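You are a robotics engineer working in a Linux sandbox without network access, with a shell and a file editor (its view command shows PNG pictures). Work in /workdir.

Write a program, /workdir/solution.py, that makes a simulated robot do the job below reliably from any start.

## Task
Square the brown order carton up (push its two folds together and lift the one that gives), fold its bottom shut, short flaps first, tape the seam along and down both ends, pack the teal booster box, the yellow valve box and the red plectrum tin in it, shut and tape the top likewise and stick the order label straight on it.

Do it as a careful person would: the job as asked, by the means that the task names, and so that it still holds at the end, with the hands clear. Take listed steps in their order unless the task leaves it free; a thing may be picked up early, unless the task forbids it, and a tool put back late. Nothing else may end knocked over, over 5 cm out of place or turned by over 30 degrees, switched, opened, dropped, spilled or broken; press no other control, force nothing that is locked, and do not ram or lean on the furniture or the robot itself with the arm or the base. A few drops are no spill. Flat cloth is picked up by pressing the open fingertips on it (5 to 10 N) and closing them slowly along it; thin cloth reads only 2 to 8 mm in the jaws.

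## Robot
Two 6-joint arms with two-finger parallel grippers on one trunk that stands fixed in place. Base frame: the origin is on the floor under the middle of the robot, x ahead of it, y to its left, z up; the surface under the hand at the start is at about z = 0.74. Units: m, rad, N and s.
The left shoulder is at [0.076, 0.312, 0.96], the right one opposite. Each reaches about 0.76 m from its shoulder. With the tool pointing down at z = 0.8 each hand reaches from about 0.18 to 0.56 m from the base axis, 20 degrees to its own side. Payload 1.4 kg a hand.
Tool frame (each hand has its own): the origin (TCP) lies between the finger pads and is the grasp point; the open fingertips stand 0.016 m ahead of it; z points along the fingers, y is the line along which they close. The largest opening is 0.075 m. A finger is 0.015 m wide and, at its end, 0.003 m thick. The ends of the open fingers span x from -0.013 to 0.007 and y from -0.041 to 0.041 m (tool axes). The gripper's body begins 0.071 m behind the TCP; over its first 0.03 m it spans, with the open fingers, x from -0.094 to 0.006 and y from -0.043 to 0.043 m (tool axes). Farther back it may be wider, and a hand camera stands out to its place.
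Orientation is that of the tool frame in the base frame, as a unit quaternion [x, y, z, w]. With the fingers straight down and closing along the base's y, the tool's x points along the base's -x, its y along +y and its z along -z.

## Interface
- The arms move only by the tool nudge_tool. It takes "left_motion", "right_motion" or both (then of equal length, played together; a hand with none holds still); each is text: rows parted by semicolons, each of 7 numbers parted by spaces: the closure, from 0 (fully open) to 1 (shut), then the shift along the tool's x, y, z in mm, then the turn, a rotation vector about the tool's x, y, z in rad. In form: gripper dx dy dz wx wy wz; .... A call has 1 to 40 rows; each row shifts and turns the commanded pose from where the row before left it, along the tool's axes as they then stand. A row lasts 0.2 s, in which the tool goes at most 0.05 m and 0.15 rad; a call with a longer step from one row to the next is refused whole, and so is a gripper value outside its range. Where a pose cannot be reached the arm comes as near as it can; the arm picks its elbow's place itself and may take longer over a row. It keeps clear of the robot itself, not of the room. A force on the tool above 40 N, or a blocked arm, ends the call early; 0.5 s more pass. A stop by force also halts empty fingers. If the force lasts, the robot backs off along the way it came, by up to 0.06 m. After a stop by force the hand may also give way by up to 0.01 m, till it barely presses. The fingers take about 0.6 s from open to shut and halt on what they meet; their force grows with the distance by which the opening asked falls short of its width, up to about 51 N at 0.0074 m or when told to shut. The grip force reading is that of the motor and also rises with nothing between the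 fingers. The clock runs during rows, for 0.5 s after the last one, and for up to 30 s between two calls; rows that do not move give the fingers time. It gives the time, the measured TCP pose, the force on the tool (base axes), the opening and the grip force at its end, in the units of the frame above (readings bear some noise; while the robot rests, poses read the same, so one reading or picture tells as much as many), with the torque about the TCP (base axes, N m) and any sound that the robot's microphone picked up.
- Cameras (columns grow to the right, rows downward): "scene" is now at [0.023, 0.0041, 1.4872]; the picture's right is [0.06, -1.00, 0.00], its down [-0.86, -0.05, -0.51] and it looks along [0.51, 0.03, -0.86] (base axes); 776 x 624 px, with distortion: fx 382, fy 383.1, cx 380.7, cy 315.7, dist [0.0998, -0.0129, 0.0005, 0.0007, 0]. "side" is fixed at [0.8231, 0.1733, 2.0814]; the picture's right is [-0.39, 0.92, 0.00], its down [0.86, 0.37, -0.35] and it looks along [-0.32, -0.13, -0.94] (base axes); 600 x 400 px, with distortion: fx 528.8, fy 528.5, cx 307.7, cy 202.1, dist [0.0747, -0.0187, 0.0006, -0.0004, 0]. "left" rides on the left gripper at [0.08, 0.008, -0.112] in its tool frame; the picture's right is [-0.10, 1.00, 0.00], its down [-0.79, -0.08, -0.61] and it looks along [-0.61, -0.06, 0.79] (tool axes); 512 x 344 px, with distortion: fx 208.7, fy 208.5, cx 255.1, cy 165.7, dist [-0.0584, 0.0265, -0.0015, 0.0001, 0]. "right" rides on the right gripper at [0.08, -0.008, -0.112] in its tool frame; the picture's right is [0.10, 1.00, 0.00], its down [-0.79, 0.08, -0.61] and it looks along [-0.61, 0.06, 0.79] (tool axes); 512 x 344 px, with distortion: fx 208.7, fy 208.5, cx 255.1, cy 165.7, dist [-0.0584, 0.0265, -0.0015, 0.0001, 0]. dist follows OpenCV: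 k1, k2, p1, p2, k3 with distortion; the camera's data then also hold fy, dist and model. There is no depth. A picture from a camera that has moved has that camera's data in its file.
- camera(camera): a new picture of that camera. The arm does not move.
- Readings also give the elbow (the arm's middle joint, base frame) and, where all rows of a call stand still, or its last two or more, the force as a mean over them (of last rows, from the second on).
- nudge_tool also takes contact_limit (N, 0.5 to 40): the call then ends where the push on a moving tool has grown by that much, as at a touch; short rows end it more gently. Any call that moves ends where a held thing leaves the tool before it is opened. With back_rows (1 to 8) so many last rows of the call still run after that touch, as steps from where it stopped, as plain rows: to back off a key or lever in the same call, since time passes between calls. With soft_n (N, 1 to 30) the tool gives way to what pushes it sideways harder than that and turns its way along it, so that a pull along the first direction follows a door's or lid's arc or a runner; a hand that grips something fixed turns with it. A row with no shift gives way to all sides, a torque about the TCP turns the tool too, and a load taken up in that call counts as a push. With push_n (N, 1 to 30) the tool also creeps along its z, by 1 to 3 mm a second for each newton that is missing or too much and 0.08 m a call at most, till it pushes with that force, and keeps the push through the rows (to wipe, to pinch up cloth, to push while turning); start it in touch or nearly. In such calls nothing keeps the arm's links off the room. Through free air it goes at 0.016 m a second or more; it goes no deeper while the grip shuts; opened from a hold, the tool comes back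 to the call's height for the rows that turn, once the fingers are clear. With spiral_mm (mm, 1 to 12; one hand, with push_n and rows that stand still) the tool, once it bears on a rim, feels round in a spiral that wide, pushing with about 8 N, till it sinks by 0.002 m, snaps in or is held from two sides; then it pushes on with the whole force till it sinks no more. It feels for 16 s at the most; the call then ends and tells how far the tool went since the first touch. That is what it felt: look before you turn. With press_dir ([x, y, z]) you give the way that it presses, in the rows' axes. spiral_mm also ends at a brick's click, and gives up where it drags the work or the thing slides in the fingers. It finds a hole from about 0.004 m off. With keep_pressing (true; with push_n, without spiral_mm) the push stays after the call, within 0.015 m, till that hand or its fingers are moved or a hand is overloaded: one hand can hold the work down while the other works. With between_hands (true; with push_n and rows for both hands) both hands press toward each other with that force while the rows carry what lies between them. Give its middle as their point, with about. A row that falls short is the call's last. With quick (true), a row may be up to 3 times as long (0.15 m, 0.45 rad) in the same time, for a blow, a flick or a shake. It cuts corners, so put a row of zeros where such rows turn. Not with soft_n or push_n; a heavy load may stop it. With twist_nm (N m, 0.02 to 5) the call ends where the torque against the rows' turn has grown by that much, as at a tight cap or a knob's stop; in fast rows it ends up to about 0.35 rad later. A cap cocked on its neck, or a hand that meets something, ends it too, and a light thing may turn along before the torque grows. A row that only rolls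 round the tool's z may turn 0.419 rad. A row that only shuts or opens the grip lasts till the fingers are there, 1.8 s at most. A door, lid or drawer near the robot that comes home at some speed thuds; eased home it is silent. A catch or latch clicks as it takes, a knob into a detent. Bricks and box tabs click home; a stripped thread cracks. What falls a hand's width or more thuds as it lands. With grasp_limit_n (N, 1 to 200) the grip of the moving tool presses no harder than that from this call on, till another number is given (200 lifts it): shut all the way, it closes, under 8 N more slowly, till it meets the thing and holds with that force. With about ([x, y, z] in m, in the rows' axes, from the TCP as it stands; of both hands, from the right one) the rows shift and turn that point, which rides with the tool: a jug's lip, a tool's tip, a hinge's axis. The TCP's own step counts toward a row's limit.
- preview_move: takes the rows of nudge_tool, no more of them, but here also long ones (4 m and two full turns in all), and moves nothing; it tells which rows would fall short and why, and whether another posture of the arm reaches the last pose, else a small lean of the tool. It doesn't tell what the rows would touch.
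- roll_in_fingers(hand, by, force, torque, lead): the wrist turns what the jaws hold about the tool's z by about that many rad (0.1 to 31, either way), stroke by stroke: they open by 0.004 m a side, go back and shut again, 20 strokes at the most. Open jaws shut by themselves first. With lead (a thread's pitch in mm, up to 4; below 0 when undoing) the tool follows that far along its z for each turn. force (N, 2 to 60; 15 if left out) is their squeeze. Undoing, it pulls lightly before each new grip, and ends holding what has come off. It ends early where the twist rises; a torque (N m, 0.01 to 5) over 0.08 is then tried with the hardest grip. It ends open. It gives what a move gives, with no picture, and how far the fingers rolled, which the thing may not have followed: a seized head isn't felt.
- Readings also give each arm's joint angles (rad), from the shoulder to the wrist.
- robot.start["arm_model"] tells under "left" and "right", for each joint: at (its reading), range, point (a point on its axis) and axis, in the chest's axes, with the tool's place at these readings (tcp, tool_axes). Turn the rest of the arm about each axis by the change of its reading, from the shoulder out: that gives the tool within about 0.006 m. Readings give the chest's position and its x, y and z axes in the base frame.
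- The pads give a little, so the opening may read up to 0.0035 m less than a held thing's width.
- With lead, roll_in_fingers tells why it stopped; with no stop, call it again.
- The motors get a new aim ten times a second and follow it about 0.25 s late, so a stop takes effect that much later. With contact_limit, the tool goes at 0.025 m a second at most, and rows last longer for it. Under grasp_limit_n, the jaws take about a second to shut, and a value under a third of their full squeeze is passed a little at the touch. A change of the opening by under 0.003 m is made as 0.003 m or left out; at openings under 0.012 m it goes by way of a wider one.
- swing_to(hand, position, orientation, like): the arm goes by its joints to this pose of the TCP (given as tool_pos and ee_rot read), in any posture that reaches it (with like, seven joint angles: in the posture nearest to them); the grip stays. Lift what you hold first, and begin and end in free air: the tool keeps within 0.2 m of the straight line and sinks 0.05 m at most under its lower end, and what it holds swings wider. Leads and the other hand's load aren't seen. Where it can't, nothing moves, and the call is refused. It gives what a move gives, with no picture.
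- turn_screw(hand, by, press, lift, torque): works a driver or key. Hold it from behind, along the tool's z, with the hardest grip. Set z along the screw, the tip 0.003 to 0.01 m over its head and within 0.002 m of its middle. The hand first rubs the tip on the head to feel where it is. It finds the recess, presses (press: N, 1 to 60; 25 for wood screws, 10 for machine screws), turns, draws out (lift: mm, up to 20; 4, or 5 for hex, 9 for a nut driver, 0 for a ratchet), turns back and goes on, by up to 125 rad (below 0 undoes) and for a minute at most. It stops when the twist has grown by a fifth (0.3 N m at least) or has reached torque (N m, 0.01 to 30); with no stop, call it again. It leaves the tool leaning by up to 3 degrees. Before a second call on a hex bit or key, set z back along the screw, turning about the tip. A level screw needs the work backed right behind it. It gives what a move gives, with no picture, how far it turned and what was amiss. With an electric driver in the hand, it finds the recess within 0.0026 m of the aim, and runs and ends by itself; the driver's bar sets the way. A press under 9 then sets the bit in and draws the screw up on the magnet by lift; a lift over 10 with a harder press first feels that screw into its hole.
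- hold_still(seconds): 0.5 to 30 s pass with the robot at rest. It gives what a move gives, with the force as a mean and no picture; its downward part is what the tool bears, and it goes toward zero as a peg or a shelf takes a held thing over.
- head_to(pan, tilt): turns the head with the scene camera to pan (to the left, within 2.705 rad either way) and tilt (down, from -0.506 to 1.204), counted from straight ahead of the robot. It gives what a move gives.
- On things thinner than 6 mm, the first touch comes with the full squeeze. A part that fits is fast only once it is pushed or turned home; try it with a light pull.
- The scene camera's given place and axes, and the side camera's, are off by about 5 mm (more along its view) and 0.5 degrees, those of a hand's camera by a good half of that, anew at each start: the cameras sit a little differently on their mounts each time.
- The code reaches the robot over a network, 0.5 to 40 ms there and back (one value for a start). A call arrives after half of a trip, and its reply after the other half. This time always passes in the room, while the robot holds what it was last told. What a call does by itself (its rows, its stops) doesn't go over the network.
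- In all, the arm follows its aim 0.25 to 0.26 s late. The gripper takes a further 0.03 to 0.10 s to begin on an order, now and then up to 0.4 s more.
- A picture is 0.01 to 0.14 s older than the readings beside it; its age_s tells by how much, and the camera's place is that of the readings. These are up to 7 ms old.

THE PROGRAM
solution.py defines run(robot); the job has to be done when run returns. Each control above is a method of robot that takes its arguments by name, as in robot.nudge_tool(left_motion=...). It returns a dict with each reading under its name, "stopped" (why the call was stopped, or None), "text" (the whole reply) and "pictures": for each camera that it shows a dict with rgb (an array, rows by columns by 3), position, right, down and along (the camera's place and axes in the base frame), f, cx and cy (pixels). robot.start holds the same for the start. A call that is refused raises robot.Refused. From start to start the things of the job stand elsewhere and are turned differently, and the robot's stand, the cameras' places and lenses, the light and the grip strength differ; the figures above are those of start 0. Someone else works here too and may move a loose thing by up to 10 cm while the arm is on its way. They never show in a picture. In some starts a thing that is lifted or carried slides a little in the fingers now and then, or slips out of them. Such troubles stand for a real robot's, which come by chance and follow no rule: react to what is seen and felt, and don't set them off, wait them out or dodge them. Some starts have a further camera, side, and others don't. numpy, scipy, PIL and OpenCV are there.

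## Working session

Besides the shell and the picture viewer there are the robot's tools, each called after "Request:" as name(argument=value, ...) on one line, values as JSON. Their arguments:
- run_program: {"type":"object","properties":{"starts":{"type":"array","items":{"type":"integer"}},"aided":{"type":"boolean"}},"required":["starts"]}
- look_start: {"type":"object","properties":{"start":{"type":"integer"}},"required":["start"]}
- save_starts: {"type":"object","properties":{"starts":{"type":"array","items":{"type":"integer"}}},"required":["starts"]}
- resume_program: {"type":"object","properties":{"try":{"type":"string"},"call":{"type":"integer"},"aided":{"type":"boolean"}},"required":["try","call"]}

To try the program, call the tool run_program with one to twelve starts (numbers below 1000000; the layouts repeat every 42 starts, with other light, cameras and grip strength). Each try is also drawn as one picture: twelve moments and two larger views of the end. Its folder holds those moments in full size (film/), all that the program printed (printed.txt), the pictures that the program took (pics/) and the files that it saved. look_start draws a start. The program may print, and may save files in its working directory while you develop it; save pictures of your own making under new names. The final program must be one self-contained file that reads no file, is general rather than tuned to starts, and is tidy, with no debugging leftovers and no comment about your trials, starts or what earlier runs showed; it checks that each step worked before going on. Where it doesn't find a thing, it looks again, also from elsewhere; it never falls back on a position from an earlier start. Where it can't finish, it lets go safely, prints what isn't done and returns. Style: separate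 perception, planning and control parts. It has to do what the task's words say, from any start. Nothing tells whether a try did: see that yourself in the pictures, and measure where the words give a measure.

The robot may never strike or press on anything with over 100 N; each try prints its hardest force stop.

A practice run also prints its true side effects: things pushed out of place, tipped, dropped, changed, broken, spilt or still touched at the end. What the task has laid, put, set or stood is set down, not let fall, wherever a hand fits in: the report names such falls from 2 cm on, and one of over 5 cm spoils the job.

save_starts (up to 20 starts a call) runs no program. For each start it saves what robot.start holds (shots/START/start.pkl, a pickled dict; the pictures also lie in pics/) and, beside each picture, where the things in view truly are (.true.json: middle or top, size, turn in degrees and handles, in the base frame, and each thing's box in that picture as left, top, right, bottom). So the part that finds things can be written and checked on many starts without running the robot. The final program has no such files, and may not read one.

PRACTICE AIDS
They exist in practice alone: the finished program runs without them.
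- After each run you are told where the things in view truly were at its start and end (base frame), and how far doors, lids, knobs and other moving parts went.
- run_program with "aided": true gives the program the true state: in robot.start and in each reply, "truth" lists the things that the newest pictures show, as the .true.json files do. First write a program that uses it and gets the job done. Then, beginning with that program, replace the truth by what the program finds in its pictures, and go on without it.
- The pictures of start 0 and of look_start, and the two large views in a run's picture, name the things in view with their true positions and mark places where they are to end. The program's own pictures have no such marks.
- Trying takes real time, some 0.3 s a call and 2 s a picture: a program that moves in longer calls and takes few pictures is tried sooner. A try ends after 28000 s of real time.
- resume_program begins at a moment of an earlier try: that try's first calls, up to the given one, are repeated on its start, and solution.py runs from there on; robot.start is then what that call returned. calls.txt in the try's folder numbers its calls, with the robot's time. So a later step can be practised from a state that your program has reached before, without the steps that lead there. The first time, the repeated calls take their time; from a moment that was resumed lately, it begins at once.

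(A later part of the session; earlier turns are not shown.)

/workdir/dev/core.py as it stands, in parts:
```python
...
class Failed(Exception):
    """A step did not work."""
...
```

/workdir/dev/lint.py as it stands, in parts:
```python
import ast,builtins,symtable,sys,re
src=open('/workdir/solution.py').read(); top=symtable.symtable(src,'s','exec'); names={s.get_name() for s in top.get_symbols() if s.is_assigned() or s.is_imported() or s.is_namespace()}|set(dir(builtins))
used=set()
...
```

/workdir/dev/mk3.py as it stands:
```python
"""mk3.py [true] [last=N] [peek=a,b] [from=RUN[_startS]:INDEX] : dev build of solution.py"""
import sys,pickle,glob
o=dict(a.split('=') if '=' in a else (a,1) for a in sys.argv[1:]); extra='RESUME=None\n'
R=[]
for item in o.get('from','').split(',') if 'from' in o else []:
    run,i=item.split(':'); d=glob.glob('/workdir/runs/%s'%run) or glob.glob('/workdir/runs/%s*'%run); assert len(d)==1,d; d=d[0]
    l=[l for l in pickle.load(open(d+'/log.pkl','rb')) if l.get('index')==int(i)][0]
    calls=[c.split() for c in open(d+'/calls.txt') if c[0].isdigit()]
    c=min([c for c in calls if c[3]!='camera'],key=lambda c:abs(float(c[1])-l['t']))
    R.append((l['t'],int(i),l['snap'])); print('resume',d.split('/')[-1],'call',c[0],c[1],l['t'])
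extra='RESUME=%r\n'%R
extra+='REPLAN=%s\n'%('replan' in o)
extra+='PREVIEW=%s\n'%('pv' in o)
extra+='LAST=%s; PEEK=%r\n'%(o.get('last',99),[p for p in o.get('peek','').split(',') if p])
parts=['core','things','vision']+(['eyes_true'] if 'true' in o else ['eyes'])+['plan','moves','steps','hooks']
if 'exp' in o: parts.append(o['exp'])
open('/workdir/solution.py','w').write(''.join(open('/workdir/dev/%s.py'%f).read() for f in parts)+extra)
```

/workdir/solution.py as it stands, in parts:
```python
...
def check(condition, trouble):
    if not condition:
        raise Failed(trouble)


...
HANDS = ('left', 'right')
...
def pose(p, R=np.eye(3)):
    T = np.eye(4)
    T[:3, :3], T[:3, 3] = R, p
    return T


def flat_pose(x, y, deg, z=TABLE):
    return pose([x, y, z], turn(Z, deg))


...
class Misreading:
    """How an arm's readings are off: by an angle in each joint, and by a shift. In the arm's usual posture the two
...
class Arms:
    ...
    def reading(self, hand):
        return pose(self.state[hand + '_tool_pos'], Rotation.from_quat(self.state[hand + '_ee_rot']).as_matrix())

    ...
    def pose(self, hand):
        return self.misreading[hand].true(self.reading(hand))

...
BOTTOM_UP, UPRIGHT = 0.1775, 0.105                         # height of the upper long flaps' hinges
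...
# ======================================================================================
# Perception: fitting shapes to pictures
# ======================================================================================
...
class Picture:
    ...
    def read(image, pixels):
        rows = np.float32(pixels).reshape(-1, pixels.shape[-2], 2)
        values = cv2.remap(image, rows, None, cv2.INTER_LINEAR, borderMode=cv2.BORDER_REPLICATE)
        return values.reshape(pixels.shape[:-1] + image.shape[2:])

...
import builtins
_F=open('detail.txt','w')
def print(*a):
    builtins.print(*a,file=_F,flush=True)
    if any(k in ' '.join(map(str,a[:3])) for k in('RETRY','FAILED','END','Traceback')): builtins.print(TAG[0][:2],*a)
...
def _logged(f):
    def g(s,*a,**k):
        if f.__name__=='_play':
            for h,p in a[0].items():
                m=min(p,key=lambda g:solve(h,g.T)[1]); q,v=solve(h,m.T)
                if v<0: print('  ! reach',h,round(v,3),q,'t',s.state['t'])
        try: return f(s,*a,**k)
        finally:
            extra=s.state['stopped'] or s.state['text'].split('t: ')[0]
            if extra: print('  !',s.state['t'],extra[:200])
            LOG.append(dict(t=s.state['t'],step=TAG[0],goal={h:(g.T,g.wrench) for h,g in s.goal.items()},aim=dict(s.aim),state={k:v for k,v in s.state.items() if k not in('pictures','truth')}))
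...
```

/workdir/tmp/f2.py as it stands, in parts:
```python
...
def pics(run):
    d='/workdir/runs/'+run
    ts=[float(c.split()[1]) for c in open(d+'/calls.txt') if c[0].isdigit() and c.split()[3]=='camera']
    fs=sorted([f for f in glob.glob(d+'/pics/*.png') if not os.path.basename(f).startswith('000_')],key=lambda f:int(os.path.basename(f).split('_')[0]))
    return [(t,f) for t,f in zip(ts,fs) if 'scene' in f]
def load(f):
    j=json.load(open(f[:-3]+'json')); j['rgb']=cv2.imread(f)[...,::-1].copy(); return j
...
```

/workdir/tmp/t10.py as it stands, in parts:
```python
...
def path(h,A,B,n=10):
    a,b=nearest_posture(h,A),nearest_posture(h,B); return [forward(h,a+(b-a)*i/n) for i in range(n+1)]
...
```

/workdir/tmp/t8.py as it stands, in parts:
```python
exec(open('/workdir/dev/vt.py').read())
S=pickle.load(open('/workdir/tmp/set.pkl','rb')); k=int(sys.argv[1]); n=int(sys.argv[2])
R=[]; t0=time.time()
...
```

```bash
cd /workdir; cat > dev/smoke.py <<'E'
"""runs the control code of solution.py against a follower robot, with made-up perception; checks only report"""
import sys,pickle,os,time
os.chdir('/workdir/tmp')
G={'__name__':'s'}; exec(open('/workdir/solution.py').read(),G); globals().update({k:v for k,v in G.items() if not k.startswith('__') and k!='print'})
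start=pickle.load(open('/workdir/shots/8/start.pkl','rb'))
class Bot:
    class Refused(Exception): pass
    def __init__(s):
        s.start=start; s.T={h:pose(start[h+'_tool_pos'],Rotation.from_quat(start[h+'_ee_rot']).as_matrix()) for h in HANDS}; s.w=dict.fromkeys(HANDS,.075); s.t=0
    def rep(s):
        r=dict(t=round(s.t,1),stopped=None,text='t: ',truth=[])
        for h in HANDS: r.update({h+'_tool_pos':s.T[h][:3,3],h+'_ee_rot':Rotation.from_matrix(s.T[h][:3,:3]).as_quat(),h+'_width':max(s.w[h],.02)})
        return r
    def nudge_tool(s,**k):
        for h in HANDS:
            rows=[list(map(float,r.split())) for r in k.get(h+'_motion','').split(';') if r]
            assert len(rows)<=40
            for r in rows:
                assert 0<=r[0]<=1 and np.linalg.norm(r[1:4])<=50 and np.linalg.norm(r[4:])<=.15
                s.T[h]=s.T[h]@pose(np.array(r[1:4])/1000,Rotation.from_rotvec(r[4:]).as_matrix()); s.w[h]=.075*(1-r[0])
            if rows: n=len(rows)
        s.t+=.5+.2*n; return s.rep()
    def preview_move(s,**k): return dict(text='')
    def hold_still(s,seconds): s.t+=seconds; return s.rep()
    def head_to(s,**k): return s.rep()
    def camera(s,camera): return dict(s.rep(),pictures=start['pictures'])
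    def swing_to(s,hand,position,orientation): s.T[hand]=pose(position,Rotation.from_quat(orientation).as_matrix()); return s.rep()
seen=set()
def chk(c,m):
    if not c and m not in seen: seen.add(m); print('check:',m)
G['check']=chk
E=G['Eyes']; real={k:getattr(E,k) for k in vars(E)}; memo={}
def cached(name):
    def f(s,*a):
        key=(name,*[x for x in a if isinstance(x,str)])
        if key not in memo: memo[key]=real[name](s,*a)
        return memo[key]
    setattr(E,name,f)
for n in('gun','label','item','tube'): cached(n)
N=[0]
def carton(s,level,yaw):
    N[0]+=1; return flat_pose(.42+.05*(N[0]%3==0),-.02,yaw+20*(N[0]%3==0)),{'ends':dict(left=0,right=90*(level==UPRIGHT)),'flanks':dict(left=0,right=70*(N[0]%2))}
E.carton=carton; E.carton_stands=lambda s:False; E.misreading=lambda s,h,x:Misreading(h); E.overturning_carton=lambda s,y:(flat_pose(.42,-.02,-30),N[0]%2)
E.carton_has_moved=lambda s:False; E.gun_at_hand=E.label_at_hand=lambda s,e:e; E.held_gun=lambda s,e,*a:e; E.item_at_hand=lambda s,n,e:e; E.label_on=lambda s,C:np.eye(4)
t=time.time(); G['run'](Bot()); print('done',round(time.time()-t))
if os.path.exists('detail.txt'): print(open('detail.txt').read()[-300:])
E
python3 dev/mk3.py peek=short,turn,pack,label && python3 dev/lint.py; python3 dev/smoke.py
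```

```text
undefined experiment in run
unknown attrs set()
unused ['PREVIEW'] []
check: the thing is out of view
done 2
 "<string>", line 632, in edges_across
  File "<string>", line 630, in across
  File "<string>", line 630, in <genexpr>
  File "<string>", line 605, in read
cv2.error: OpenCV(4.12.0) /io/opencv/modules/imgproc/src/imgwarp.cpp:1703: error: (-215:Assertion failed) !_map1.empty() in function 'remap'
```

```bash
cd /workdir; python3 - <<'E'
s=open('dev/smoke.py').read()
s=s.replace("class Bot:","""pics={}
for l in pickle.load(open('/workdir/runs/083_start8/log.pkl','rb')):
    if 'shot' in l and l['cam'] not in pics: pics[l['cam']]=dict(l['shot'],rgb=cv2.imdecode(l['shot']['rgb'],1))
class Bot:""").replace("pictures=start['pictures']","pictures=pics")
s=s.replace("    if not c and m not in seen:","    if not c and sys._getframe(1).f_code.co_qualname.split('.')[0]!='Job': raise Failed(m)\n    if not c and m not in seen:")
s=s.replace("E.label_on=","E.seam_is_taped=E.item_is_inside=E.label_is_gone=lambda *a:True; E.label_on=")
open('dev/smoke.py','w').write(s)
E
python3 dev/smoke.py
```

```text
1:    RETRY 78.0 the fingertip slipped over the fold
1:    RETRY 102.9 the fingertip slipped over the fold
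1:    RETRY 127.8 the fingertip slipped over the fold
1:    RETRY 152.7 the fingertip slipped over the fold
1:    RETRY 177.6 the fingertip slipped over the fold
1:    RETRY 202.9 the fingertip slipped over the fold
1: FAILED 1:squaring the carton up the fingertip slipped over the fold
done 35

   RETRY 177.6 the fingertip slipped over the fold
   too high -0.0023
   too high -0.0001
   2 202.9 miss [-10 -36  -1] [ 5 47 13] F [0 1 1] [ 0 -1  1]
   rise -0.024 span 0.2851
   RETRY 202.9 the fingertip slipped over the fold
FAILED 1:squaring the carton up the fingertip slipped over the fold
```

```bash
cd /workdir; python3 - <<'E'
s=open('dev/smoke.py').read()
s=s.replace("exec(open('/workdir/solution.py').read(),G)","import re; src=open('/workdir/solution.py').read(); k=src.index('class Job'); exec(src[:k]+re.sub(r'raise Failed\\((.*)\\)',r'check(False, \\1)',src[k:]),G)")
open('dev/smoke.py','w').write(s)
E
python3 dev/smoke.py
```

```text
check: the fingertip slipped over the fold
check: the carton did not stay square
check: a short flap did not stay folded
check: a long flap is stuck
check: a long flap did not stay folded
check: the tape gun is stuck
check: the tape tore
check: the carton did not swing right round
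check: the carton could not be brought to its place
check: the hand missed the teal booster box
check: the hand missed the yellow valve box
14 END 1180.5 real 49
done 49
]
   0.126 -0.043 1050.7 [ 78 -15 -41] 28 F [-0.3  0.1 -3.3] L [1 0 1]
13:putting the tape gun back 1082.0 real 45
   width 0.02
14:sticking the label on 1095.6 real 46
   plan [0.42 0.04] 10.0 -1 0 0.0
   pinch 1137.9 miss [ 0 -1  8] [0 0 0] F [ 1  1 -4] [-2  0  2]
   width 0.02
END 1180.5 real 49
```

Request:
run_program(starts=[8,10,17,31,41,4,20,6,9,11,12,13], aided=true)

```text
start 8: the program ran to its end; ended at 1155 s after 886 calls; force stops 0; side effects: none; picture: runs/085_start8/film.png
truly, at the start (base frame, m): brown order carton middle [0.465, 0.09, 0.742], turned -90.0 degrees; teal booster box middle [0.403, 0.35, 0.765], turned -90.0 degrees; brown order carton inside top [0.42, 0.09, 0.818], turned -90.0 degrees; yellow valve box middle [0.486, 0.35, 0.764], turned -90.0 degrees; red plectrum tin middle [0.568, 0.35, 0.755], turned -90.0 degrees; order label middle [0.669, -0.15, 0.815], turned -90.0 degrees; brown order carton back bottom flap middle [0.376, -0.06, 0.751], turned to 0.0 degrees (shut 90.0, open 0.0); brown order carton front bottom flap middle [0.376, 0.09, 0.742], turned to 0.0 degrees (shut 90.0, open 0.0); brown order carton left bottom flap middle [0.38, 0.125, 0.748], turned to 0.0 degrees (shut 90.0, open 0.0); brown order carton back wall middle [0.465, -0.06, 0.751], turned to 178.0 degrees (shut 90.0, open 0.0); order tray middle [0.485, 0.35, 0.746], turned -90.0 degrees; brown order carton left wall middle [0.465, 0.125, 0.748], turned to 2.0 degrees (shut 90.0, open 0.0); brown order carton back top flap middle [0.554, -0.06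, 0.751], turned to 0.0 degrees (shut 90.0, open 0.0); brown order carton left top flap middle [0.55, 0.125, 0.748], turned to 0.0 degrees (shut 90.0, open 0.0); brown order carton front top flap middle [0.554, 0.09, 0.742], turned to 0.0 degrees (shut 90.0, open 0.0); red tape gun middle [0.496, -0.3, 0.769], turned 0.0 degrees
truly, at the end (base frame, m): brown order carton middle [0.389, -0.019, 0.792], turned 165.0 degrees; teal booster box middle [0.393, 0.095, 0.767], turned -18.0 degrees; brown order carton inside top [0.409, 0.055, 0.748], turned 165.0 degrees; yellow valve box middle [0.354, 0.023, 0.767], turned -10.0 degrees; red plectrum tin middle [0.456, 0.008, 0.758], turned 167.0 degrees; order label middle [0.402, 0.029, 0.846], turned -105.0 degrees; cress seedling middle [0.25, -0.62, 0.913], turned 80.0 degrees; moisture meter middle [-0.081, -0.618, 0.873], turned 170.0 degrees; heated propagator warmth selector middle [0.45, -0.721, 0.894], turned to 0.0 degrees (shut 0.0, open 150.0); order tray middle [0.485, 0.35, 0.746], turned -90.0 degrees; kitchen scale tare button middle [0.544, 0.645, 0.899], slid to -0.0 (shut 0.0, open 0.002); red tape gun middle [0.49, -0.301, 0.769], turned -1.0 degrees; brown order carton right top flap middle [0.335, 0.076, 0.839], turned to 89.9 degrees (shut 90.0, open 0.0); brown order carton right wall middle [0.298, 0.085, 0.792], turned to 87.4 degrees (shut 90.0, open 0.0); heated propagator lamp switch middle [0.53, -0.714, 0.885], turned to -0.0 degrees (shut 0.0, open 48.0); brown order carton back top flap middle [0.413, 0.094, 0.843], turned to 90.1 degrees (shut 90.0, open 0.0)
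truly, parts that move: brown order carton back bottom flap turns from 90 (shut) to 0 (open) degrees: 0 at the start, -12.9 to 90.4 on the way, 90 at the end; brown order carton front bottom flap turns from 90 (shut) to 0 (open) degrees: 0 at the start, -0.9 to 90.5 on the way, 90 at the end; brown order carton left bottom flap turns from 90 (shut) to 0 (open) degrees: 0 at the start, 0 to 159.4 on the way, 89.7 at the end; brown order carton back wall turns from 90 (shut) to 0 (open) degrees: 178 at the start, 45 to 178 on the way, 92.6 at the end; brown order carton left wall turns from 90 (shut) to 0 (open) degrees: 2 at the start, 2 to 135 on the way, 87.4 at the end; brown order carton back top flap turns from 90 (shut) to 0 (open) degrees: 0 at the start, -0.2 to 90.3 on the way, 90.1 at the end; brown order carton left top flap turns from 90 (shut) to 0 (open) degrees: 0 at the start, 0 to 152.2 on the way, 91.2 at the end; brown order carton front top flap turns from 90 (shut) to 0 (open) degrees: 0 at the start, -1.2 to 90.3 on the way, 90.2 at the end
14 END 1152.3 real 2230

start 10: the program ran to its end; ended at 1294 s after 1014 calls; force stops 0; side effects: none; picture: runs/085_start10/film.png
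truly, at the start (base frame, m): brown order carton middle [0.471, -0.12, 0.742], turned -85.0 degrees; teal booster box middle [0.568, 0.137, 0.765], turned 92.0 degrees; brown order carton inside top [0.427, -0.124, 0.818], turned -85.0 degrees; yellow valve box middle [0.485, 0.134, 0.764], turned 92.0 degrees; red plectrum tin middle [0.403, 0.131, 0.755], turned 92.0 degrees; order label middle [0.732, -0.306, 0.815], turned -68.0 degrees; brown order carton back bottom flap middle [0.396, -0.277, 0.751], turned to 0.0 degrees (shut 90.0, open 0.0); brown order carton front bottom flap middle [0.383, -0.128, 0.742], turned to 0.0 degrees (shut 90.0, open 0.0); brown order carton left bottom flap middle [0.384, -0.093, 0.748], turned to 0.0 degrees (shut 90.0, open 0.0); brown order carton back wall middle [0.485, -0.269, 0.751], turned to 178.0 degrees (shut 90.0, open 0.0); brown order carton left wall middle [0.468, -0.085, 0.748], turned to 2.0 degrees (shut 90.0, open 0.0); kitchen scale tare button middle [0.594, 0.445, 0.899], slid to -0.0 (shut 0.0, open 0.002); brown order carton back top flap middle [0.573, -0.262, 0.751], turned to 0.0 degrees (shut 90.0, open 0.0); brown order carton front top flap middle [0.56, -0.112, 0.742], turned to 0.0 degrees (shut 90.0, open 0.0); brown order carton left top flap middle [0.553, -0.078, 0.748], turned to 0.0 degrees (shut 90.0, open 0.0); red tape gun middle [0.558, -0.48, 0.769], turned -1.0 degrees
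truly, at the end (base frame, m): brown order carton middle [0.441, -0.16, 0.793], turned 165.0 degrees; teal booster box middle [0.475, -0.058, 0.768], turned 166.0 degrees; brown order carton inside top [0.461, -0.086, 0.748], turned 165.0 degrees; yellow valve box middle [0.421, -0.129, 0.767], turned 168.0 degrees; red plectrum tin middle [0.517, -0.131, 0.758], turned 169.0 degrees; order label middle [0.732, -0.306, 0.815], turned -68.0 degrees; brown order carton front top flap middle [0.442, -0.156, 0.881], turned to 6.2 degrees (shut 90.0, open 0.0); kitchen scale tare button middle [0.594, 0.445, 0.899], slid to -0.0 (shut 0.0, open 0.002); cress seedling middle [0.3, -0.82, 0.913], turned 80.0 degrees; red tape gun middle [0.536, -0.496, 0.769], turned 33.0 degrees; brown order carton right top flap middle [0.391, -0.068, 0.847], turned to 79.1 degrees (shut 90.0, open 0.0)
truly, parts that move: brown order carton back bottom flap turns from 90 (shut) to 0 (open) degrees: 0 at the start, -17.3 to 90.5 on the way, 89.8 at the end; brown order carton front bottom flap turns from 90 (shut) to 0 (open) degrees: 0 at the start, -0.6 to 90.5 on the way, 89.8 at the end; brown order carton left bottom flap turns from 90 (shut) to 0 (open) degrees: 0 at the start, 0 to 162.2 on the way, 89.7 at the end; brown order carton back wall turns from 90 (shut) to 0 (open) degrees: 178 at the start, 45 to 178 on the way, 88.6 at the end; brown order carton left wall turns from 90 (shut) to 0 (open) degrees: 2 at the start, 2 to 135 on the way, 91.4 at the end; kitchen scale tare button slides from 0 (shut) to 2 (open) mm: -0 at the start, -0 to -0 on the way, -0 at the end; brown order carton back top flap turns from 90 (shut) to 0 (open) degrees: 0 at the start, -1.4 to 7.4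 on the way, 1.4 at the end; brown order carton front top flap turns from 90 (shut) to 0 (open) degrees: 0 at the start, -2.7 to 17 on the way, 6.2 at the end
6:    RETRY 607.0 the carton did not swing right round
11    RETRY 994.5 a long flap is stuck
11    RETRY 1051.6 a long flap is stuck
11    RETRY 1108.6 a long flap is stuck
11    RETRY 1166.5 a long flap is stuck
11    RETRY 1225.4 a long flap is stuck
11    RETRY 1285.0 a long flap is stuck
11 FAILED 11:folding the long flaps of the top a long flap is stuck

start 17: the program ran to its end; ended at 1303 s after 1008 calls; force stops 0; side effects: none; picture: runs/085_start17/film.png
truly, at the start (base frame, m): brown order carton middle [0.381, 0.087, 0.742], turned -98.0 degrees; teal booster box middle [0.244, 0.318, 0.765], turned -94.0 degrees; brown order carton inside top [0.337, 0.093, 0.818], turned -98.0 degrees; yellow valve box middle [0.327, 0.313, 0.764], turned -94.0 degrees; red plectrum tin middle [0.409, 0.308, 0.755], turned -94.0 degrees; order label middle [0.598, -0.185, 0.815], turned -65.0 degrees; brown order carton back bottom flap middle [0.272, -0.049, 0.751], turned to 0.0 degrees (shut 90.0, open 0.0); order tray middle [0.326, 0.313, 0.746], turned -94.0 degrees; brown order carton back wall middle [0.36, -0.061, 0.751], turned to 178.0 degrees (shut 90.0, open 0.0); brown order carton left bottom flap middle [0.301, 0.133, 0.748], turned to 0.0 degrees (shut 90.0, open 0.0); brown order carton front bottom flap middle [0.293, 0.099, 0.742], turned to 0.0 degrees (shut 90.0, open 0.0); brown order carton left wall middle [0.386, 0.122, 0.748], turned to 2.0 degrees (shut 90.0, open 0.0); brown order carton back top flap middle [0.448, -0.074, 0.751], turned to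 0.0 degrees (shut 90.0, open 0.0); brown order carton front top flap middle [0.469, 0.075, 0.742], turned to 0.0 degrees (shut 90.0, open 0.0); brown order carton left top flap middle [0.47, 0.11, 0.748], turned to 0.0 degrees (shut 90.0, open 0.0); kitchen scale tare button middle [0.444, 0.595, 0.899], slid to -0.0 (shut 0.0, open 0.002)
truly, at the end (base frame, m): brown order carton middle [0.384, -0.061, 0.792], turned 152.0 degrees; teal booster box middle [0.417, 0.054, 0.767], turned -27.0 degrees; brown order carton inside top [0.42, 0.007, 0.748], turned 152.0 degrees; yellow valve box middle [0.362, -0.012, 0.767], turned -27.0 degrees; red plectrum tin middle [0.452, -0.048, 0.758], turned 152.0 degrees; order label middle [0.411, -0.016, 0.846], turned -116.0 degrees; cress seedling middle [0.15, -0.67, 0.913], turned 80.0 degrees; kitchen scale tare button middle [0.444, 0.595, 0.899], slid to -0.0 (shut 0.0, open 0.002); order tray middle [0.326, 0.313, 0.746], turned -94.0 degrees; red tape gun middle [0.396, -0.351, 0.769], turned 0.0 degrees; heated propagator warmth selector middle [0.35, -0.771, 0.894], turned to 0.0 degrees (shut 0.0, open 150.0); kitchen scale middle [0.53, 0.65, 0.889], turned -90.0 degrees; heated propagator lamp switch middle [0.43, -0.764, 0.885], turned to -0.0 degrees (shut 0.0, open 48.0); brown order carton right wall middle [0.32, 0.061, 0.792], turned to 88.6 degrees (shut 90.0, open 0.0)
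truly, parts that move: brown order carton back bottom flap turns from 90 (shut) to 0 (open) degrees: 0 at the start, -15 to 90.6 on the way, 90 at the end; brown order carton back wall turns from 90 (shut) to 0 (open) degrees: 178 at the start, 45 to 178 on the way, 91.4 at the end; brown order carton left bottom flap turns from 90 (shut) to 0 (open) degrees: 0 at the start, 0 to 157 on the way, 89.7 at the end; brown order carton front bottom flap turns from 90 (shut) to 0 (open) degrees: 0 at the start, -0.6 to 90.5 on the way, 90 at the end; brown order carton left wall turns from 90 (shut) to 0 (open) degrees: 2 at the start, 2 to 135 on the way, 88.6 at the end; brown order carton back top flap turns from 90 (shut) to 0 (open) degrees: 0 at the start, -1.4 to 90.3 on the way, 90.1 at the end; brown order carton front top flap turns from 90 (shut) to 0 (open) degrees: 0 at the start, -1.7 to 90.4 on the way, 90.3 at the end; brown order carton left top flap turns from 90 (shut) to 0 (open) degrees: 0 at the start, 0 to 153.7 on the way, 92.1 at the end
12    RETRY 1071.5 the tape does not cover the seam
14 END 1299.3 real 2659

start 31: the program ran to its end; ended at 1343 s after 1050 calls; force stops 0; side effects: none; picture: runs/085_start31/film.png
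truly, at the start (base frame, m): brown order carton middle [0.515, 0.04, 0.742], turned -90.0 degrees; teal booster box middle [0.416, 0.326, 0.765], turned -92.0 degrees; brown order carton inside top [0.47, 0.04, 0.818], turned -90.0 degrees; yellow valve box middle [0.499, 0.324, 0.764], turned -92.0 degrees; red plectrum tin middle [0.581, 0.322, 0.755], turned -92.0 degrees; order label middle [0.719, -0.2, 0.815], turned -90.0 degrees; brown order carton back bottom flap middle [0.426, -0.11, 0.751], turned to 0.0 degrees (shut 90.0, open 0.0); brown order carton right bottom flap middle [0.43, -0.145, 0.744], turned to -0.0 degrees (shut 90.0, open 0.0); brown order carton front bottom flap middle [0.426, 0.04, 0.742], turned to 0.0 degrees (shut 90.0, open 0.0); brown order carton left bottom flap middle [0.43, 0.075, 0.748], turned to 0.0 degrees (shut 90.0, open 0.0); brown order carton back wall middle [0.515, -0.11, 0.751], turned to 178.0 degrees (shut 90.0, open 0.0); brown order carton right wall middle [0.515, -0.145, 0.744], turned to 2.0 degrees (shut 90.0, open 0.0); brown order carton left wall middle [0.515, 0.075, 0.748], turned to 2.0 degrees (shut 90.0, open 0.0); brown order carton back top flap middle [0.604, -0.11, 0.751], turned to 0.0 degrees (shut 90.0, open 0.0); brown order carton right top flap middle [0.6, -0.145, 0.744], turned to -0.0 degrees (shut 90.0, open 0.0); brown order carton front top flap middle [0.604, 0.04, 0.742], turned to 0.0 degrees (shut 90.0, open 0.0)
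truly, at the end (base frame, m): brown order carton middle [0.405, -0.053, 0.792], turned 149.0 degrees; teal booster box middle [0.435, 0.054, 0.767], turned -29.0 degrees; brown order carton inside top [0.445, 0.012, 0.748], turned 149.0 degrees; yellow valve box middle [0.386, -0.006, 0.767], turned -26.0 degrees; red plectrum tin middle [0.477, -0.044, 0.758], turned 153.0 degrees; order label middle [0.719, -0.2, 0.815], turned -90.0 degrees; cress seedling middle [0.3, -0.67, 0.913], turned 80.0 degrees; moisture meter middle [-0.031, -0.668, 0.873], turned 170.0 degrees; order tray middle [0.498, 0.324, 0.746], turned -92.0 degrees; kitchen scale tare button middle [0.594, 0.595, 0.899], slid to -0.0 (shut 0.0, open 0.002); red tape gun middle [0.548, -0.35, 0.769], turned 0.0 degrees; heated propagator warmth selector middle [0.5, -0.771, 0.894], turned to 0.0 degrees (shut 0.0, open 150.0); brown order carton right wall middle [0.346, 0.072, 0.792], turned to 87.4 degrees (shut 90.0, open 0.0)
truly, parts that move: brown order carton back bottom flap turns from 90 (shut) to 0 (open) degrees: 0 at the start, -11.8 to 90.4 on the way, 90 at the end; brown order carton right bottom flap turns from 90 (shut) to 0 (open) degrees: -0 at the start, -0 to 155.3 on the way, 89.7 at the end; brown order carton front bottom flap turns from 90 (shut) to 0 (open) degrees: 0 at the start, -0.8 to 90.5 on the way, 90 at the end; brown order carton left bottom flap turns from 90 (shut) to 0 (open) degrees: 0 at the start, 0 to 160.9 on the way, 89.7 at the end; brown order carton back wall turns from 90 (shut) to 0 (open) degrees: 178 at the start, 45 to 178 on the way, 92.6 at the end; brown order carton right wall turns from 90 (shut) to 0 (open) degrees: 2 at the start,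 2 to 135 on the way, 87.4 at the end; brown order carton left wall turns from 90 (shut) to 0 (open) degrees: 2 at the start, 2 to 135 on the way, 87.4 at the end; brown order carton back top flap turns from 90 (shut) to 0 (open) degrees: 0 at the start, -0.9 to 90.3 on the way, 90.3 at the end
14    RETRY 1175.9 the hand missed the label
14    RETRY 1207.8 the hand missed the label
14    RETRY 1238.9 the hand missed the label
14    RETRY 1270.7 the hand missed the label
14    RETRY 1302.9 the hand missed the label
14    RETRY 1333.4 the hand missed the label
14 FAILED 14:sticking the label on the hand missed the label

start 41: the program ran to its end; ended at 552 s after 385 calls; force stops 0; side effects: none; picture: runs/085_start41/film.png
truly, at the start (base frame, m): brown order carton middle [0.53, 0.091, 0.742], turned -96.0 degrees; teal booster box middle [0.47, 0.311, 0.765], turned -60.0 degrees; brown order carton inside top [0.485, 0.095, 0.818], turned -96.0 degrees; yellow valve box middle [0.542, 0.351, 0.764], turned -60.0 degrees; red plectrum tin middle [0.613, 0.392, 0.755], turned -60.0 degrees; order label middle [0.762, -0.123, 0.815], turned -105.0 degrees; brown order carton back bottom flap middle [0.425, -0.049, 0.751], turned to 0.0 degrees (shut 90.0, open 0.0); brown order carton right bottom flap middle [0.425, -0.084, 0.744], turned to -0.0 degrees (shut 90.0, open 0.0); brown order carton left bottom flap middle [0.449, 0.135, 0.748], turned to 0.0 degrees (shut 90.0, open 0.0); brown order carton front bottom flap middle [0.442, 0.1, 0.742], turned to 0.0 degrees (shut 90.0, open 0.0); brown order carton back wall middle [0.514, -0.058, 0.751], turned to 178.0 degrees (shut 90.0, open 0.0); order tray middle [0.541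, 0.351, 0.746], turned -61.0 degrees; brown order carton left wall middle [0.534, 0.126, 0.748], turned to 2.0 degrees (shut 90.0, open 0.0); brown order carton back top flap middle [0.602, -0.068, 0.751], turned to 0.0 degrees (shut 90.0, open 0.0); brown order carton left top flap middle [0.618, 0.116, 0.748], turned to 0.0 degrees (shut 90.0, open 0.0); brown order carton front top flap middle [0.618, 0.081, 0.742], turned to 0.0 degrees (shut 90.0, open 0.0)
truly, at the end (base frame, m): brown order carton middle [0.457, -0.1, 0.866], turned -32.0 degrees; teal booster box middle [0.47, 0.311, 0.765], turned -60.0 degrees; brown order carton inside top [0.498, -0.035, 0.911], turned -32.0 degrees; yellow valve box middle [0.542, 0.351, 0.764], turned -60.0 degrees; red plectrum tin middle [0.613, 0.392, 0.755], turned -60.0 degrees; order label middle [0.762, -0.123, 0.815], turned -105.0 degrees; cress seedling middle [0.35, -0.62, 0.913], turned 80.0 degrees; moisture meter middle [0.019, -0.618, 0.873], turned 170.0 degrees; brown order carton front bottom flap middle [0.458, -0.1, 0.955], turned to 1.2 degrees (shut 90.0, open 0.0); order tray middle [0.541, 0.351, 0.746], turned -61.0 degrees; heated propagator warmth selector middle [0.55, -0.721, 0.894], turned to 0.0 degrees (shut 0.0, open 150.0)
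truly, parts that move: brown order carton back bottom flap turns from 90 (shut) to 0 (open) degrees: 0 at the start, -13.2 to 2.2 on the way, -2.1 at the end; brown order carton right bottom flap turns from 90 (shut) to 0 (open) degrees: -0 at the start, -0 to 127.8 on the way, 75.9 at the end; brown order carton left bottom flap turns from 90 (shut) to 0 (open) degrees: 0 at the start, 0 to 22.2 on the way, 9.5 at the end; brown order carton front bottom flap turns from 90 (shut) to 0 (open) degrees: 0 at the start, -1.1 to 3 on the way, 1.2 at the end; brown order carton back wall turns from 90 (shut) to 0 (open) degrees: 178 at the start, 45 to 178 on the way, 88.2 at the end; brown order carton left wall turns from 90 (shut) to 0 (open) degrees: 2 at the start, 2 to 135 on the way, 91.8 at the end; brown order carton back top flap turns from 90 (shut) to 0 (open) degrees: 0 at the start, -0.8 to 4.4 on the way, 0.7 at the end; brown order carton left top flap turns from 90 (shut) to 0 (open) degrees: 0 at the start, 0 to 3.7 on the way, 1.1 at the end
4:    RETRY 347.3 a long flap is stuck
4:    RETRY 377.8 a long flap is stuck
4:    RETRY 433.1 a long flap is stuck
4:    RETRY 462.8 a long flap is stuck
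4:    RETRY 515.5 a long flap is stuck
4:    RETRY 543.8 a long flap is stuck
4: FAILED 4:folding the long flaps of the bottom a long flap is stuck

start 4: the program ran to its end; ended at 1389 s after 1062 calls; force stops 1, the hardest at 40 N; side effects: none; picture: runs/085_start4/film.png
truly, at the start (base frame, m): brown order carton middle [0.437, -0.125, 0.742], turned -111.0 degrees; teal booster box middle [0.583, 0.112, 0.765], turned 76.0 degrees; brown order carton inside top [0.395, -0.109, 0.818], turned -111.0 degrees; yellow valve box middle [0.503, 0.132, 0.764], turned 76.0 degrees; red plectrum tin middle [0.424, 0.153, 0.755], turned 76.0 degrees; order label middle [0.681, -0.318, 0.815], turned -55.0 degrees; brown order carton back bottom flap middle [0.299, -0.233, 0.751], turned to 0.0 degrees (shut 90.0, open 0.0); brown order carton front bottom flap middle [0.354, -0.093, 0.742], turned to 0.0 degrees (shut 90.0, open 0.0); brown order carton left bottom flap middle [0.37, -0.062, 0.748], turned to 0.0 degrees (shut 90.0, open 0.0); brown order carton back wall middle [0.382, -0.265, 0.751], turned to 178.0 degrees (shut 90.0, open 0.0); brown order carton left wall middle [0.449, -0.093, 0.748], turned to 2.0 degrees (shut 90.0, open 0.0); kitchen scale tare button middle [0.544, 0.445, 0.899], slid to -0.0 (shut 0.0, open 0.002); brown order carton back top flap middle [0.465, -0.297, 0.751], turned to 0.0 degrees (shut 90.0, open 0.0); brown order carton front top flap middle [0.519, -0.157, 0.742], turned to 0.0 degrees (shut 90.0, open 0.0); brown order carton left top flap middle [0.529, -0.123, 0.748], turned to 0.0 degrees (shut 90.0, open 0.0); kitchen scale middle [0.63, 0.5, 0.889], turned -90.0 degrees
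truly, at the end (base frame, m): brown order carton middle [0.297, -0.313, 0.792], turned 93.0 degrees; teal booster box middle [0.409, -0.279, 0.767], turned 86.0 degrees; yellow valve box middle [0.354, -0.258, 0.767], turned 80.0 degrees; red plectrum tin middle [0.358, -0.391, 0.758], turned 6.0 degrees; order label middle [0.356, -0.316, 0.856], turned -176.0 degrees; brown order carton front top flap middle [0.335, -0.31, 0.846], turned to 85.9 degrees (shut 90.0, open 0.0); brown order carton left top flap middle [0.376, -0.38, 0.829], turned to 105.1 degrees (shut 90.0, open 0.0); brown order carton left wall middle [0.38, -0.417, 0.792], turned to 87.4 degrees (shut 90.0, open 0.0); brown order carton back top flap middle [0.412, -0.299, 0.843], turned to 90.2 degrees (shut 90.0, open 0.0); brown order carton right top flap middle [0.371, -0.231, 0.838], turned to 92.3 degrees (shut 90.0, open 0.0); brown order carton left bottom flap middle [0.376, -0.379, 0.745], turned to 89.7 degrees (shut 90.0, open 0.0); brown order carton front bottom flap middle [0.335, -0.31, 0.742], turned to 90.0 degrees (shut 90.0, open 0.0); kitchen scale tare button middle [0.544, 0.445, 0.899], slid to -0.0 (shut 0.0, open 0.002); brown order carton back wall middle [0.45, -0.297, 0.792], turned to 92.6 degrees (shut 90.0, open 0.0); brown order carton back bottom flap middle [0.412, -0.299, 0.742], turned to 90.0 degrees (shut 90.0, open 0.0); brown order carton right wall middle [0.367, -0.193, 0.792], turned to 87.4 degrees (shut 90.0, open 0.0)
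truly, parts that move: brown order carton back bottom flap turns from 90 (shut) to 0 (open) degrees: 0 at the start, -27.3 to 90.4 on the way, 90 at the end; brown order carton front bottom flap turns from 90 (shut) to 0 (open) degrees: 0 at the start, -0.5 to 90.4 on the way, 90 at the end; brown order carton left bottom flap turns from 90 (shut) to 0 (open) degrees: 0 at the start, 0 to 155 on the way, 89.7 at the end; brown order carton back wall turns from 90 (shut) to 0 (open) degrees: 178 at the start, 45 to 178 on the way, 92.6 at the end; brown order carton left wall turns from 90 (shut) to 0 (open) degrees: 2 at the start, 2 to 135 on the way, 87.4 at the end; kitchen scale tare button slides from 0 (shut) to 2 (open) mm: -0 at the start, -0 to -0 on the way, -0 at the end; brown order carton back top flap turns from 90 (shut) to 0 (open) degrees: 0 at the start, -1.5 to 90.3 on the way, 90.2 at the end; brown order carton front top flap turns from 90 (shut) to 0 (open) degrees: 0 at the start, -1 to 90.3 on the way, 85.9 at the end
1:    RETRY 192.0 the flat carton does not open
14    > label_on FAILED the label on the carton is not to be seen [-0.628, -0.597, -0.671, -0.42]
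14    RETRY 1289.1 the label on the carton is not to be seen
14    > label FAILED the order label is not to be seen [0.025, 0.016, 0.046, 0.382]
14    RETRY 1307.7 the order label is not to be seen
14    > label FAILED the order label is not to be seen [0.022, 0.038, 0.043, 0.399]
14    RETRY 1324.1 the order label is not to be seen
14    > label FAILED the order label is not to be seen [0.03, 0.025, 0.04, 0.398]
14    RETRY 1340.3 the order label is not to be seen
14    > label FAILED the order label is not to be seen [0.016, 0.018, 0.043, 0.104]
14    RETRY 1356.4 the order label is not to be seen
14    > label FAILED the order label is not to be seen [0.012, 0.016, 0.043, 0.152]
14    RETRY 1374.2 the order label is not to be seen
14 FAILED 14:sticking the label on the order label is not to be seen

start 20: the program ran to its end; ended at 1165 s after 876 calls; force stops 0; side effects: none; picture: runs/085_start20/film.png
truly, at the start (base frame, m): brown order carton middle [0.361, 0.001, 0.742], turned -89.0 degrees; teal booster box middle [0.365, 0.31, 0.765], turned -96.0 degrees; brown order carton inside top [0.316, 0.0, 0.818], turned -89.0 degrees; yellow valve box middle [0.448, 0.302, 0.764], turned -96.0 degrees; red plectrum tin middle [0.53, 0.294, 0.755], turned -96.0 degrees; order label middle [0.636, -0.255, 0.815], turned -94.0 degrees; brown order carton back wall middle [0.364, -0.149, 0.751], turned to 178.0 degrees (shut 90.0, open 0.0); brown order carton back bottom flap middle [0.275, -0.15, 0.751], turned to 0.0 degrees (shut 90.0, open 0.0); brown order carton front bottom flap middle [0.272, -0.001, 0.742], turned to 0.0 degrees (shut 90.0, open 0.0); brown order carton left wall middle [0.36, 0.036, 0.748], turned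 to 2.0 degrees (shut 90.0, open 0.0); brown order carton left bottom flap middle [0.275, 0.035, 0.748], turned to 0.0 degrees (shut 90.0, open 0.0); brown order carton back top flap middle [0.453, -0.147, 0.751], turned to 0.0 degrees (shut 90.0, open 0.0); brown order carton front top flap middle [0.449, 0.003, 0.742], turned to 0.0 degrees (shut 90.0, open 0.0); brown order carton left top flap middle [0.445, 0.038, 0.748], turned to 0.0 degrees (shut 90.0, open 0.0); kitchen scale tare button middle [0.494, 0.545, 0.899], slid to -0.0 (shut 0.0, open 0.002); kitchen scale middle [0.58, 0.6, 0.889], turned -90.0 degrees
truly, at the end (base frame, m): brown order carton middle [0.389, -0.096, 0.792], turned 153.0 degrees; teal booster box middle [0.419, 0.019, 0.767], turned -24.0 degrees; brown order carton inside top [0.424, -0.027, 0.748], turned 153.0 degrees; yellow valve box middle [0.36, -0.044, 0.767], turned -20.0 degrees; red plectrum tin middle [0.457, -0.082, 0.758], turned 153.0 degrees; order label middle [0.409, -0.054, 0.845], turned -115.0 degrees; cress seedling middle [0.2, -0.72, 0.913], turned 80.0 degrees; kitchen scale tare button middle [0.494, 0.545, 0.899], slid to -0.0 (shut 0.0, open 0.002); red tape gun middle [0.443, -0.399, 0.769], turned -1.0 degrees; order tray middle [0.456, 0.301, 0.746], turned -95.0 degrees; kitchen scale middle [0.58, 0.6, 0.889], turned -90.0 degrees; heated propagator warmth selector middle [0.4, -0.821, 0.894], turned to 0.0 degrees (shut 0.0, open 150.0)
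truly, parts that move: brown order carton back wall turns from 90 (shut) to 0 (open) degrees: 178 at the start, 45 to 178 on the way, 92.6 at the end; brown order carton back bottom flap turns from 90 (shut) to 0 (open) degrees: 0 at the start, -15.9 to 90.4 on the way, 90 at the end; brown order carton front bottom flap turns from 90 (shut) to 0 (open) degrees: 0 at the start, -0.9 to 90.4 on the way, 90 at the end; brown order carton left wall turns from 90 (shut) to 0 (open) degrees: 2 at the start, 2 to 135 on the way, 87.4 at the end; brown order carton left bottom flap turns from 90 (shut) to 0 (open) degrees: 0 at the start, 0 to 152 on the way, 89.7 at the end; brown order carton back top flap turns from 90 (shut) to 0 (open) degrees: 0 at the start, -2.9 to 90.3 on the way, 90.1 at the end; brown order carton front top flap turns from 90 (shut) to 0 (open) degrees: 0 at the start, -1.6 to 90.3 on the way, 90.2 at the end; brown order carton left top flap turns from 90 (shut) to 0 (open) degrees: 0 at the start, 0 to 147.5 on the way, 89.9 at the end
14 END 1162.3 real 2321

start 6: the program ran to its end; ended at 1141 s after 854 calls; force stops 0; side effects: yellow valve box was let fall 3 cm into its place; picture: runs/085_start6/film.png
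truly, at the start (base frame, m): brown order carton middle [0.42, 0.006, 0.742], turned -96.0 degrees; teal booster box middle [0.353, 0.25, 0.765], turned -90.0 degrees; brown order carton inside top [0.376, 0.011, 0.818], turned -96.0 degrees; yellow valve box middle [0.436, 0.25, 0.764], turned -90.0 degrees; red plectrum tin middle [0.518, 0.25, 0.755], turned -90.0 degrees; order label middle [0.656, -0.179, 0.815], turned -101.0 degrees; brown order carton back bottom flap middle [0.316, -0.134, 0.751], turned to 0.0 degrees (shut 90.0, open 0.0); brown order carton back wall middle [0.404, -0.143, 0.751], turned to 178.0 degrees (shut 90.0, open 0.0); brown order carton front bottom flap middle [0.332, 0.015, 0.742], turned to 0.0 degrees (shut 90.0, open 0.0); order tray middle [0.435, 0.25, 0.746], turned -90.0 degrees; brown order carton left bottom flap middle [0.339, 0.05, 0.748], turned to 0.0 degrees (shut 90.0, open 0.0); brown order carton left wall middle [0.424, 0.041, 0.748], turned to 2.0 degrees (shut 90.0, open 0.0); brown order carton back top flap middle [0.493, -0.152, 0.751], turned to 0.0 degrees (shut 90.0, open 0.0); brown order carton front top flap middle [0.508, -0.003, 0.742], turned to 0.0 degrees (shut 90.0, open 0.0); brown order carton left top flap middle [0.508, 0.032, 0.748], turned to 0.0 degrees (shut 90.0, open 0.0); red tape gun middle [0.456, -0.38, 0.769], turned -1.0 degrees
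truly, at the end (base frame, m): brown order carton middle [0.427, -0.098, 0.793], turned 164.0 degrees; teal booster box middle [0.41, 0.017, 0.768], turned -9.0 degrees; brown order carton inside top [0.448, -0.024, 0.748], turned 164.0 degrees; yellow valve box middle [0.413, -0.044, 0.767], turned 7.0 degrees; red plectrum tin middle [0.505, -0.066, 0.776], turned 164.0 degrees; order label middle [0.656, -0.179, 0.815], turned -101.0 degrees; cress seedling middle [0.2, -0.72, 0.913], turned 80.0 degrees; kitchen scale tare button middle [0.494, 0.545, 0.899], slid to -0.0 (shut 0.0, open 0.002); red tape gun middle [0.48, -0.412, 0.769], turned 49.0 degrees; order tray middle [0.435, 0.25, 0.746], turned -90.0 degrees; kitchen scale middle [0.58, 0.6, 0.889], turned -90.0 degrees; brown order carton front top flap middle [0.427, -0.097, 0.882], turned to 1.3 degrees (shut 90.0, open 0.0); heated propagator warmth selector middle [0.4, -0.821, 0.894], turned to 0.0 degrees (shut 0.0, open 150.0)
truly, parts that move: brown order carton back bottom flap turns from 90 (shut) to 0 (open) degrees: 0 at the start, -14.2 to 90.4 on the way, 89.8 at the end; brown order carton back wall turns from 90 (shut) to 0 (open) degrees: 178 at the start, 45 to 178 on the way, 90.3 at the end; brown order carton front bottom flap turns from 90 (shut) to 0 (open) degrees: 0 at the start, -0.8 to 90.4 on the way, 89.8 at the end; brown order carton left bottom flap turns from 90 (shut) to 0 (open) degrees: 0 at the start, 0 to 155.2 on the way, 89.7 at the end; brown order carton left wall turns from 90 (shut) to 0 (open) degrees: 2 at the start, 2 to 135 on the way, 89.7 at the end; brown order carton back top flap turns from 90 (shut) to 0 (open) degrees: 0 at the start, -1.4 to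 10.9 on the way, 1.4 at the end; brown order carton front top flap turns from 90 (shut) to 0 (open) degrees: 0 at the start, -1.5 to 8.4 on the way, 1.3 at the end; brown order carton left top flap turns from 90 (shut) to 0 (open) degrees: 0 at the start, -1.5 to 121 on the way, 72 at the end
11    RETRY 853.6 a long flap is stuck
11    RETRY 908.7 a long flap is stuck
11    RETRY 964.5 a long flap is stuck
11    RETRY 1020.5 a long flap is stuck
11    RETRY 1077.6 a long flap is stuck
11    RETRY 1133.0 a long flap is stuck
11 FAILED 11:folding the long flaps of the top a long flap is stuck

start 9: the program ran to its end; ended at 1175 s after 881 calls; force stops 0; side effects: none; picture: runs/085_start9/film.png
truly, at the start (base frame, m): brown order carton middle [0.445, 0.025, 0.742], turned -108.0 degrees; teal booster box middle [0.419, 0.323, 0.765], turned -109.0 degrees; brown order carton inside top [0.403, 0.038, 0.818], turned -108.0 degrees; yellow valve box middle [0.498, 0.297, 0.764], turned -109.0 degrees; red plectrum tin middle [0.576, 0.27, 0.755], turned -109.0 degrees; order label middle [0.693, -0.147, 0.815], turned -88.0 degrees; cress seedling middle [0.25, -0.67, 0.913], turned 80.0 degrees; red tape gun middle [0.5, -0.336, 0.769], turned 1.0 degrees; kitchen scale tare button middle [0.544, 0.595, 0.899], slid to -0.0 (shut 0.0, open 0.002); brown order carton right wall middle [0.388, -0.152, 0.744], turned to 2.0 degrees (shut 90.0, open 0.0); brown order carton right bottom flap middle [0.307, -0.125, 0.744], turned to -0.0 degrees (shut 90.0, open 0.0); brown order carton right top flap middle [0.468, -0.178, 0.744], turned to -0.0 degrees (shut 90.0, open 0.0); brown order carton back wall middle [0.399, -0.118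, 0.751], turned to 178.0 degrees (shut 90.0, open 0.0); brown order carton back bottom flap middle [0.314, -0.09, 0.751], turned to 0.0 degrees (shut 90.0, open 0.0); brown order carton back top flap middle [0.483, -0.146, 0.751], turned to 0.0 degrees (shut 90.0, open 0.0); heated propagator warmth selector middle [0.45, -0.771, 0.894], turned to 0.0 degrees (shut 0.0, open 150.0)
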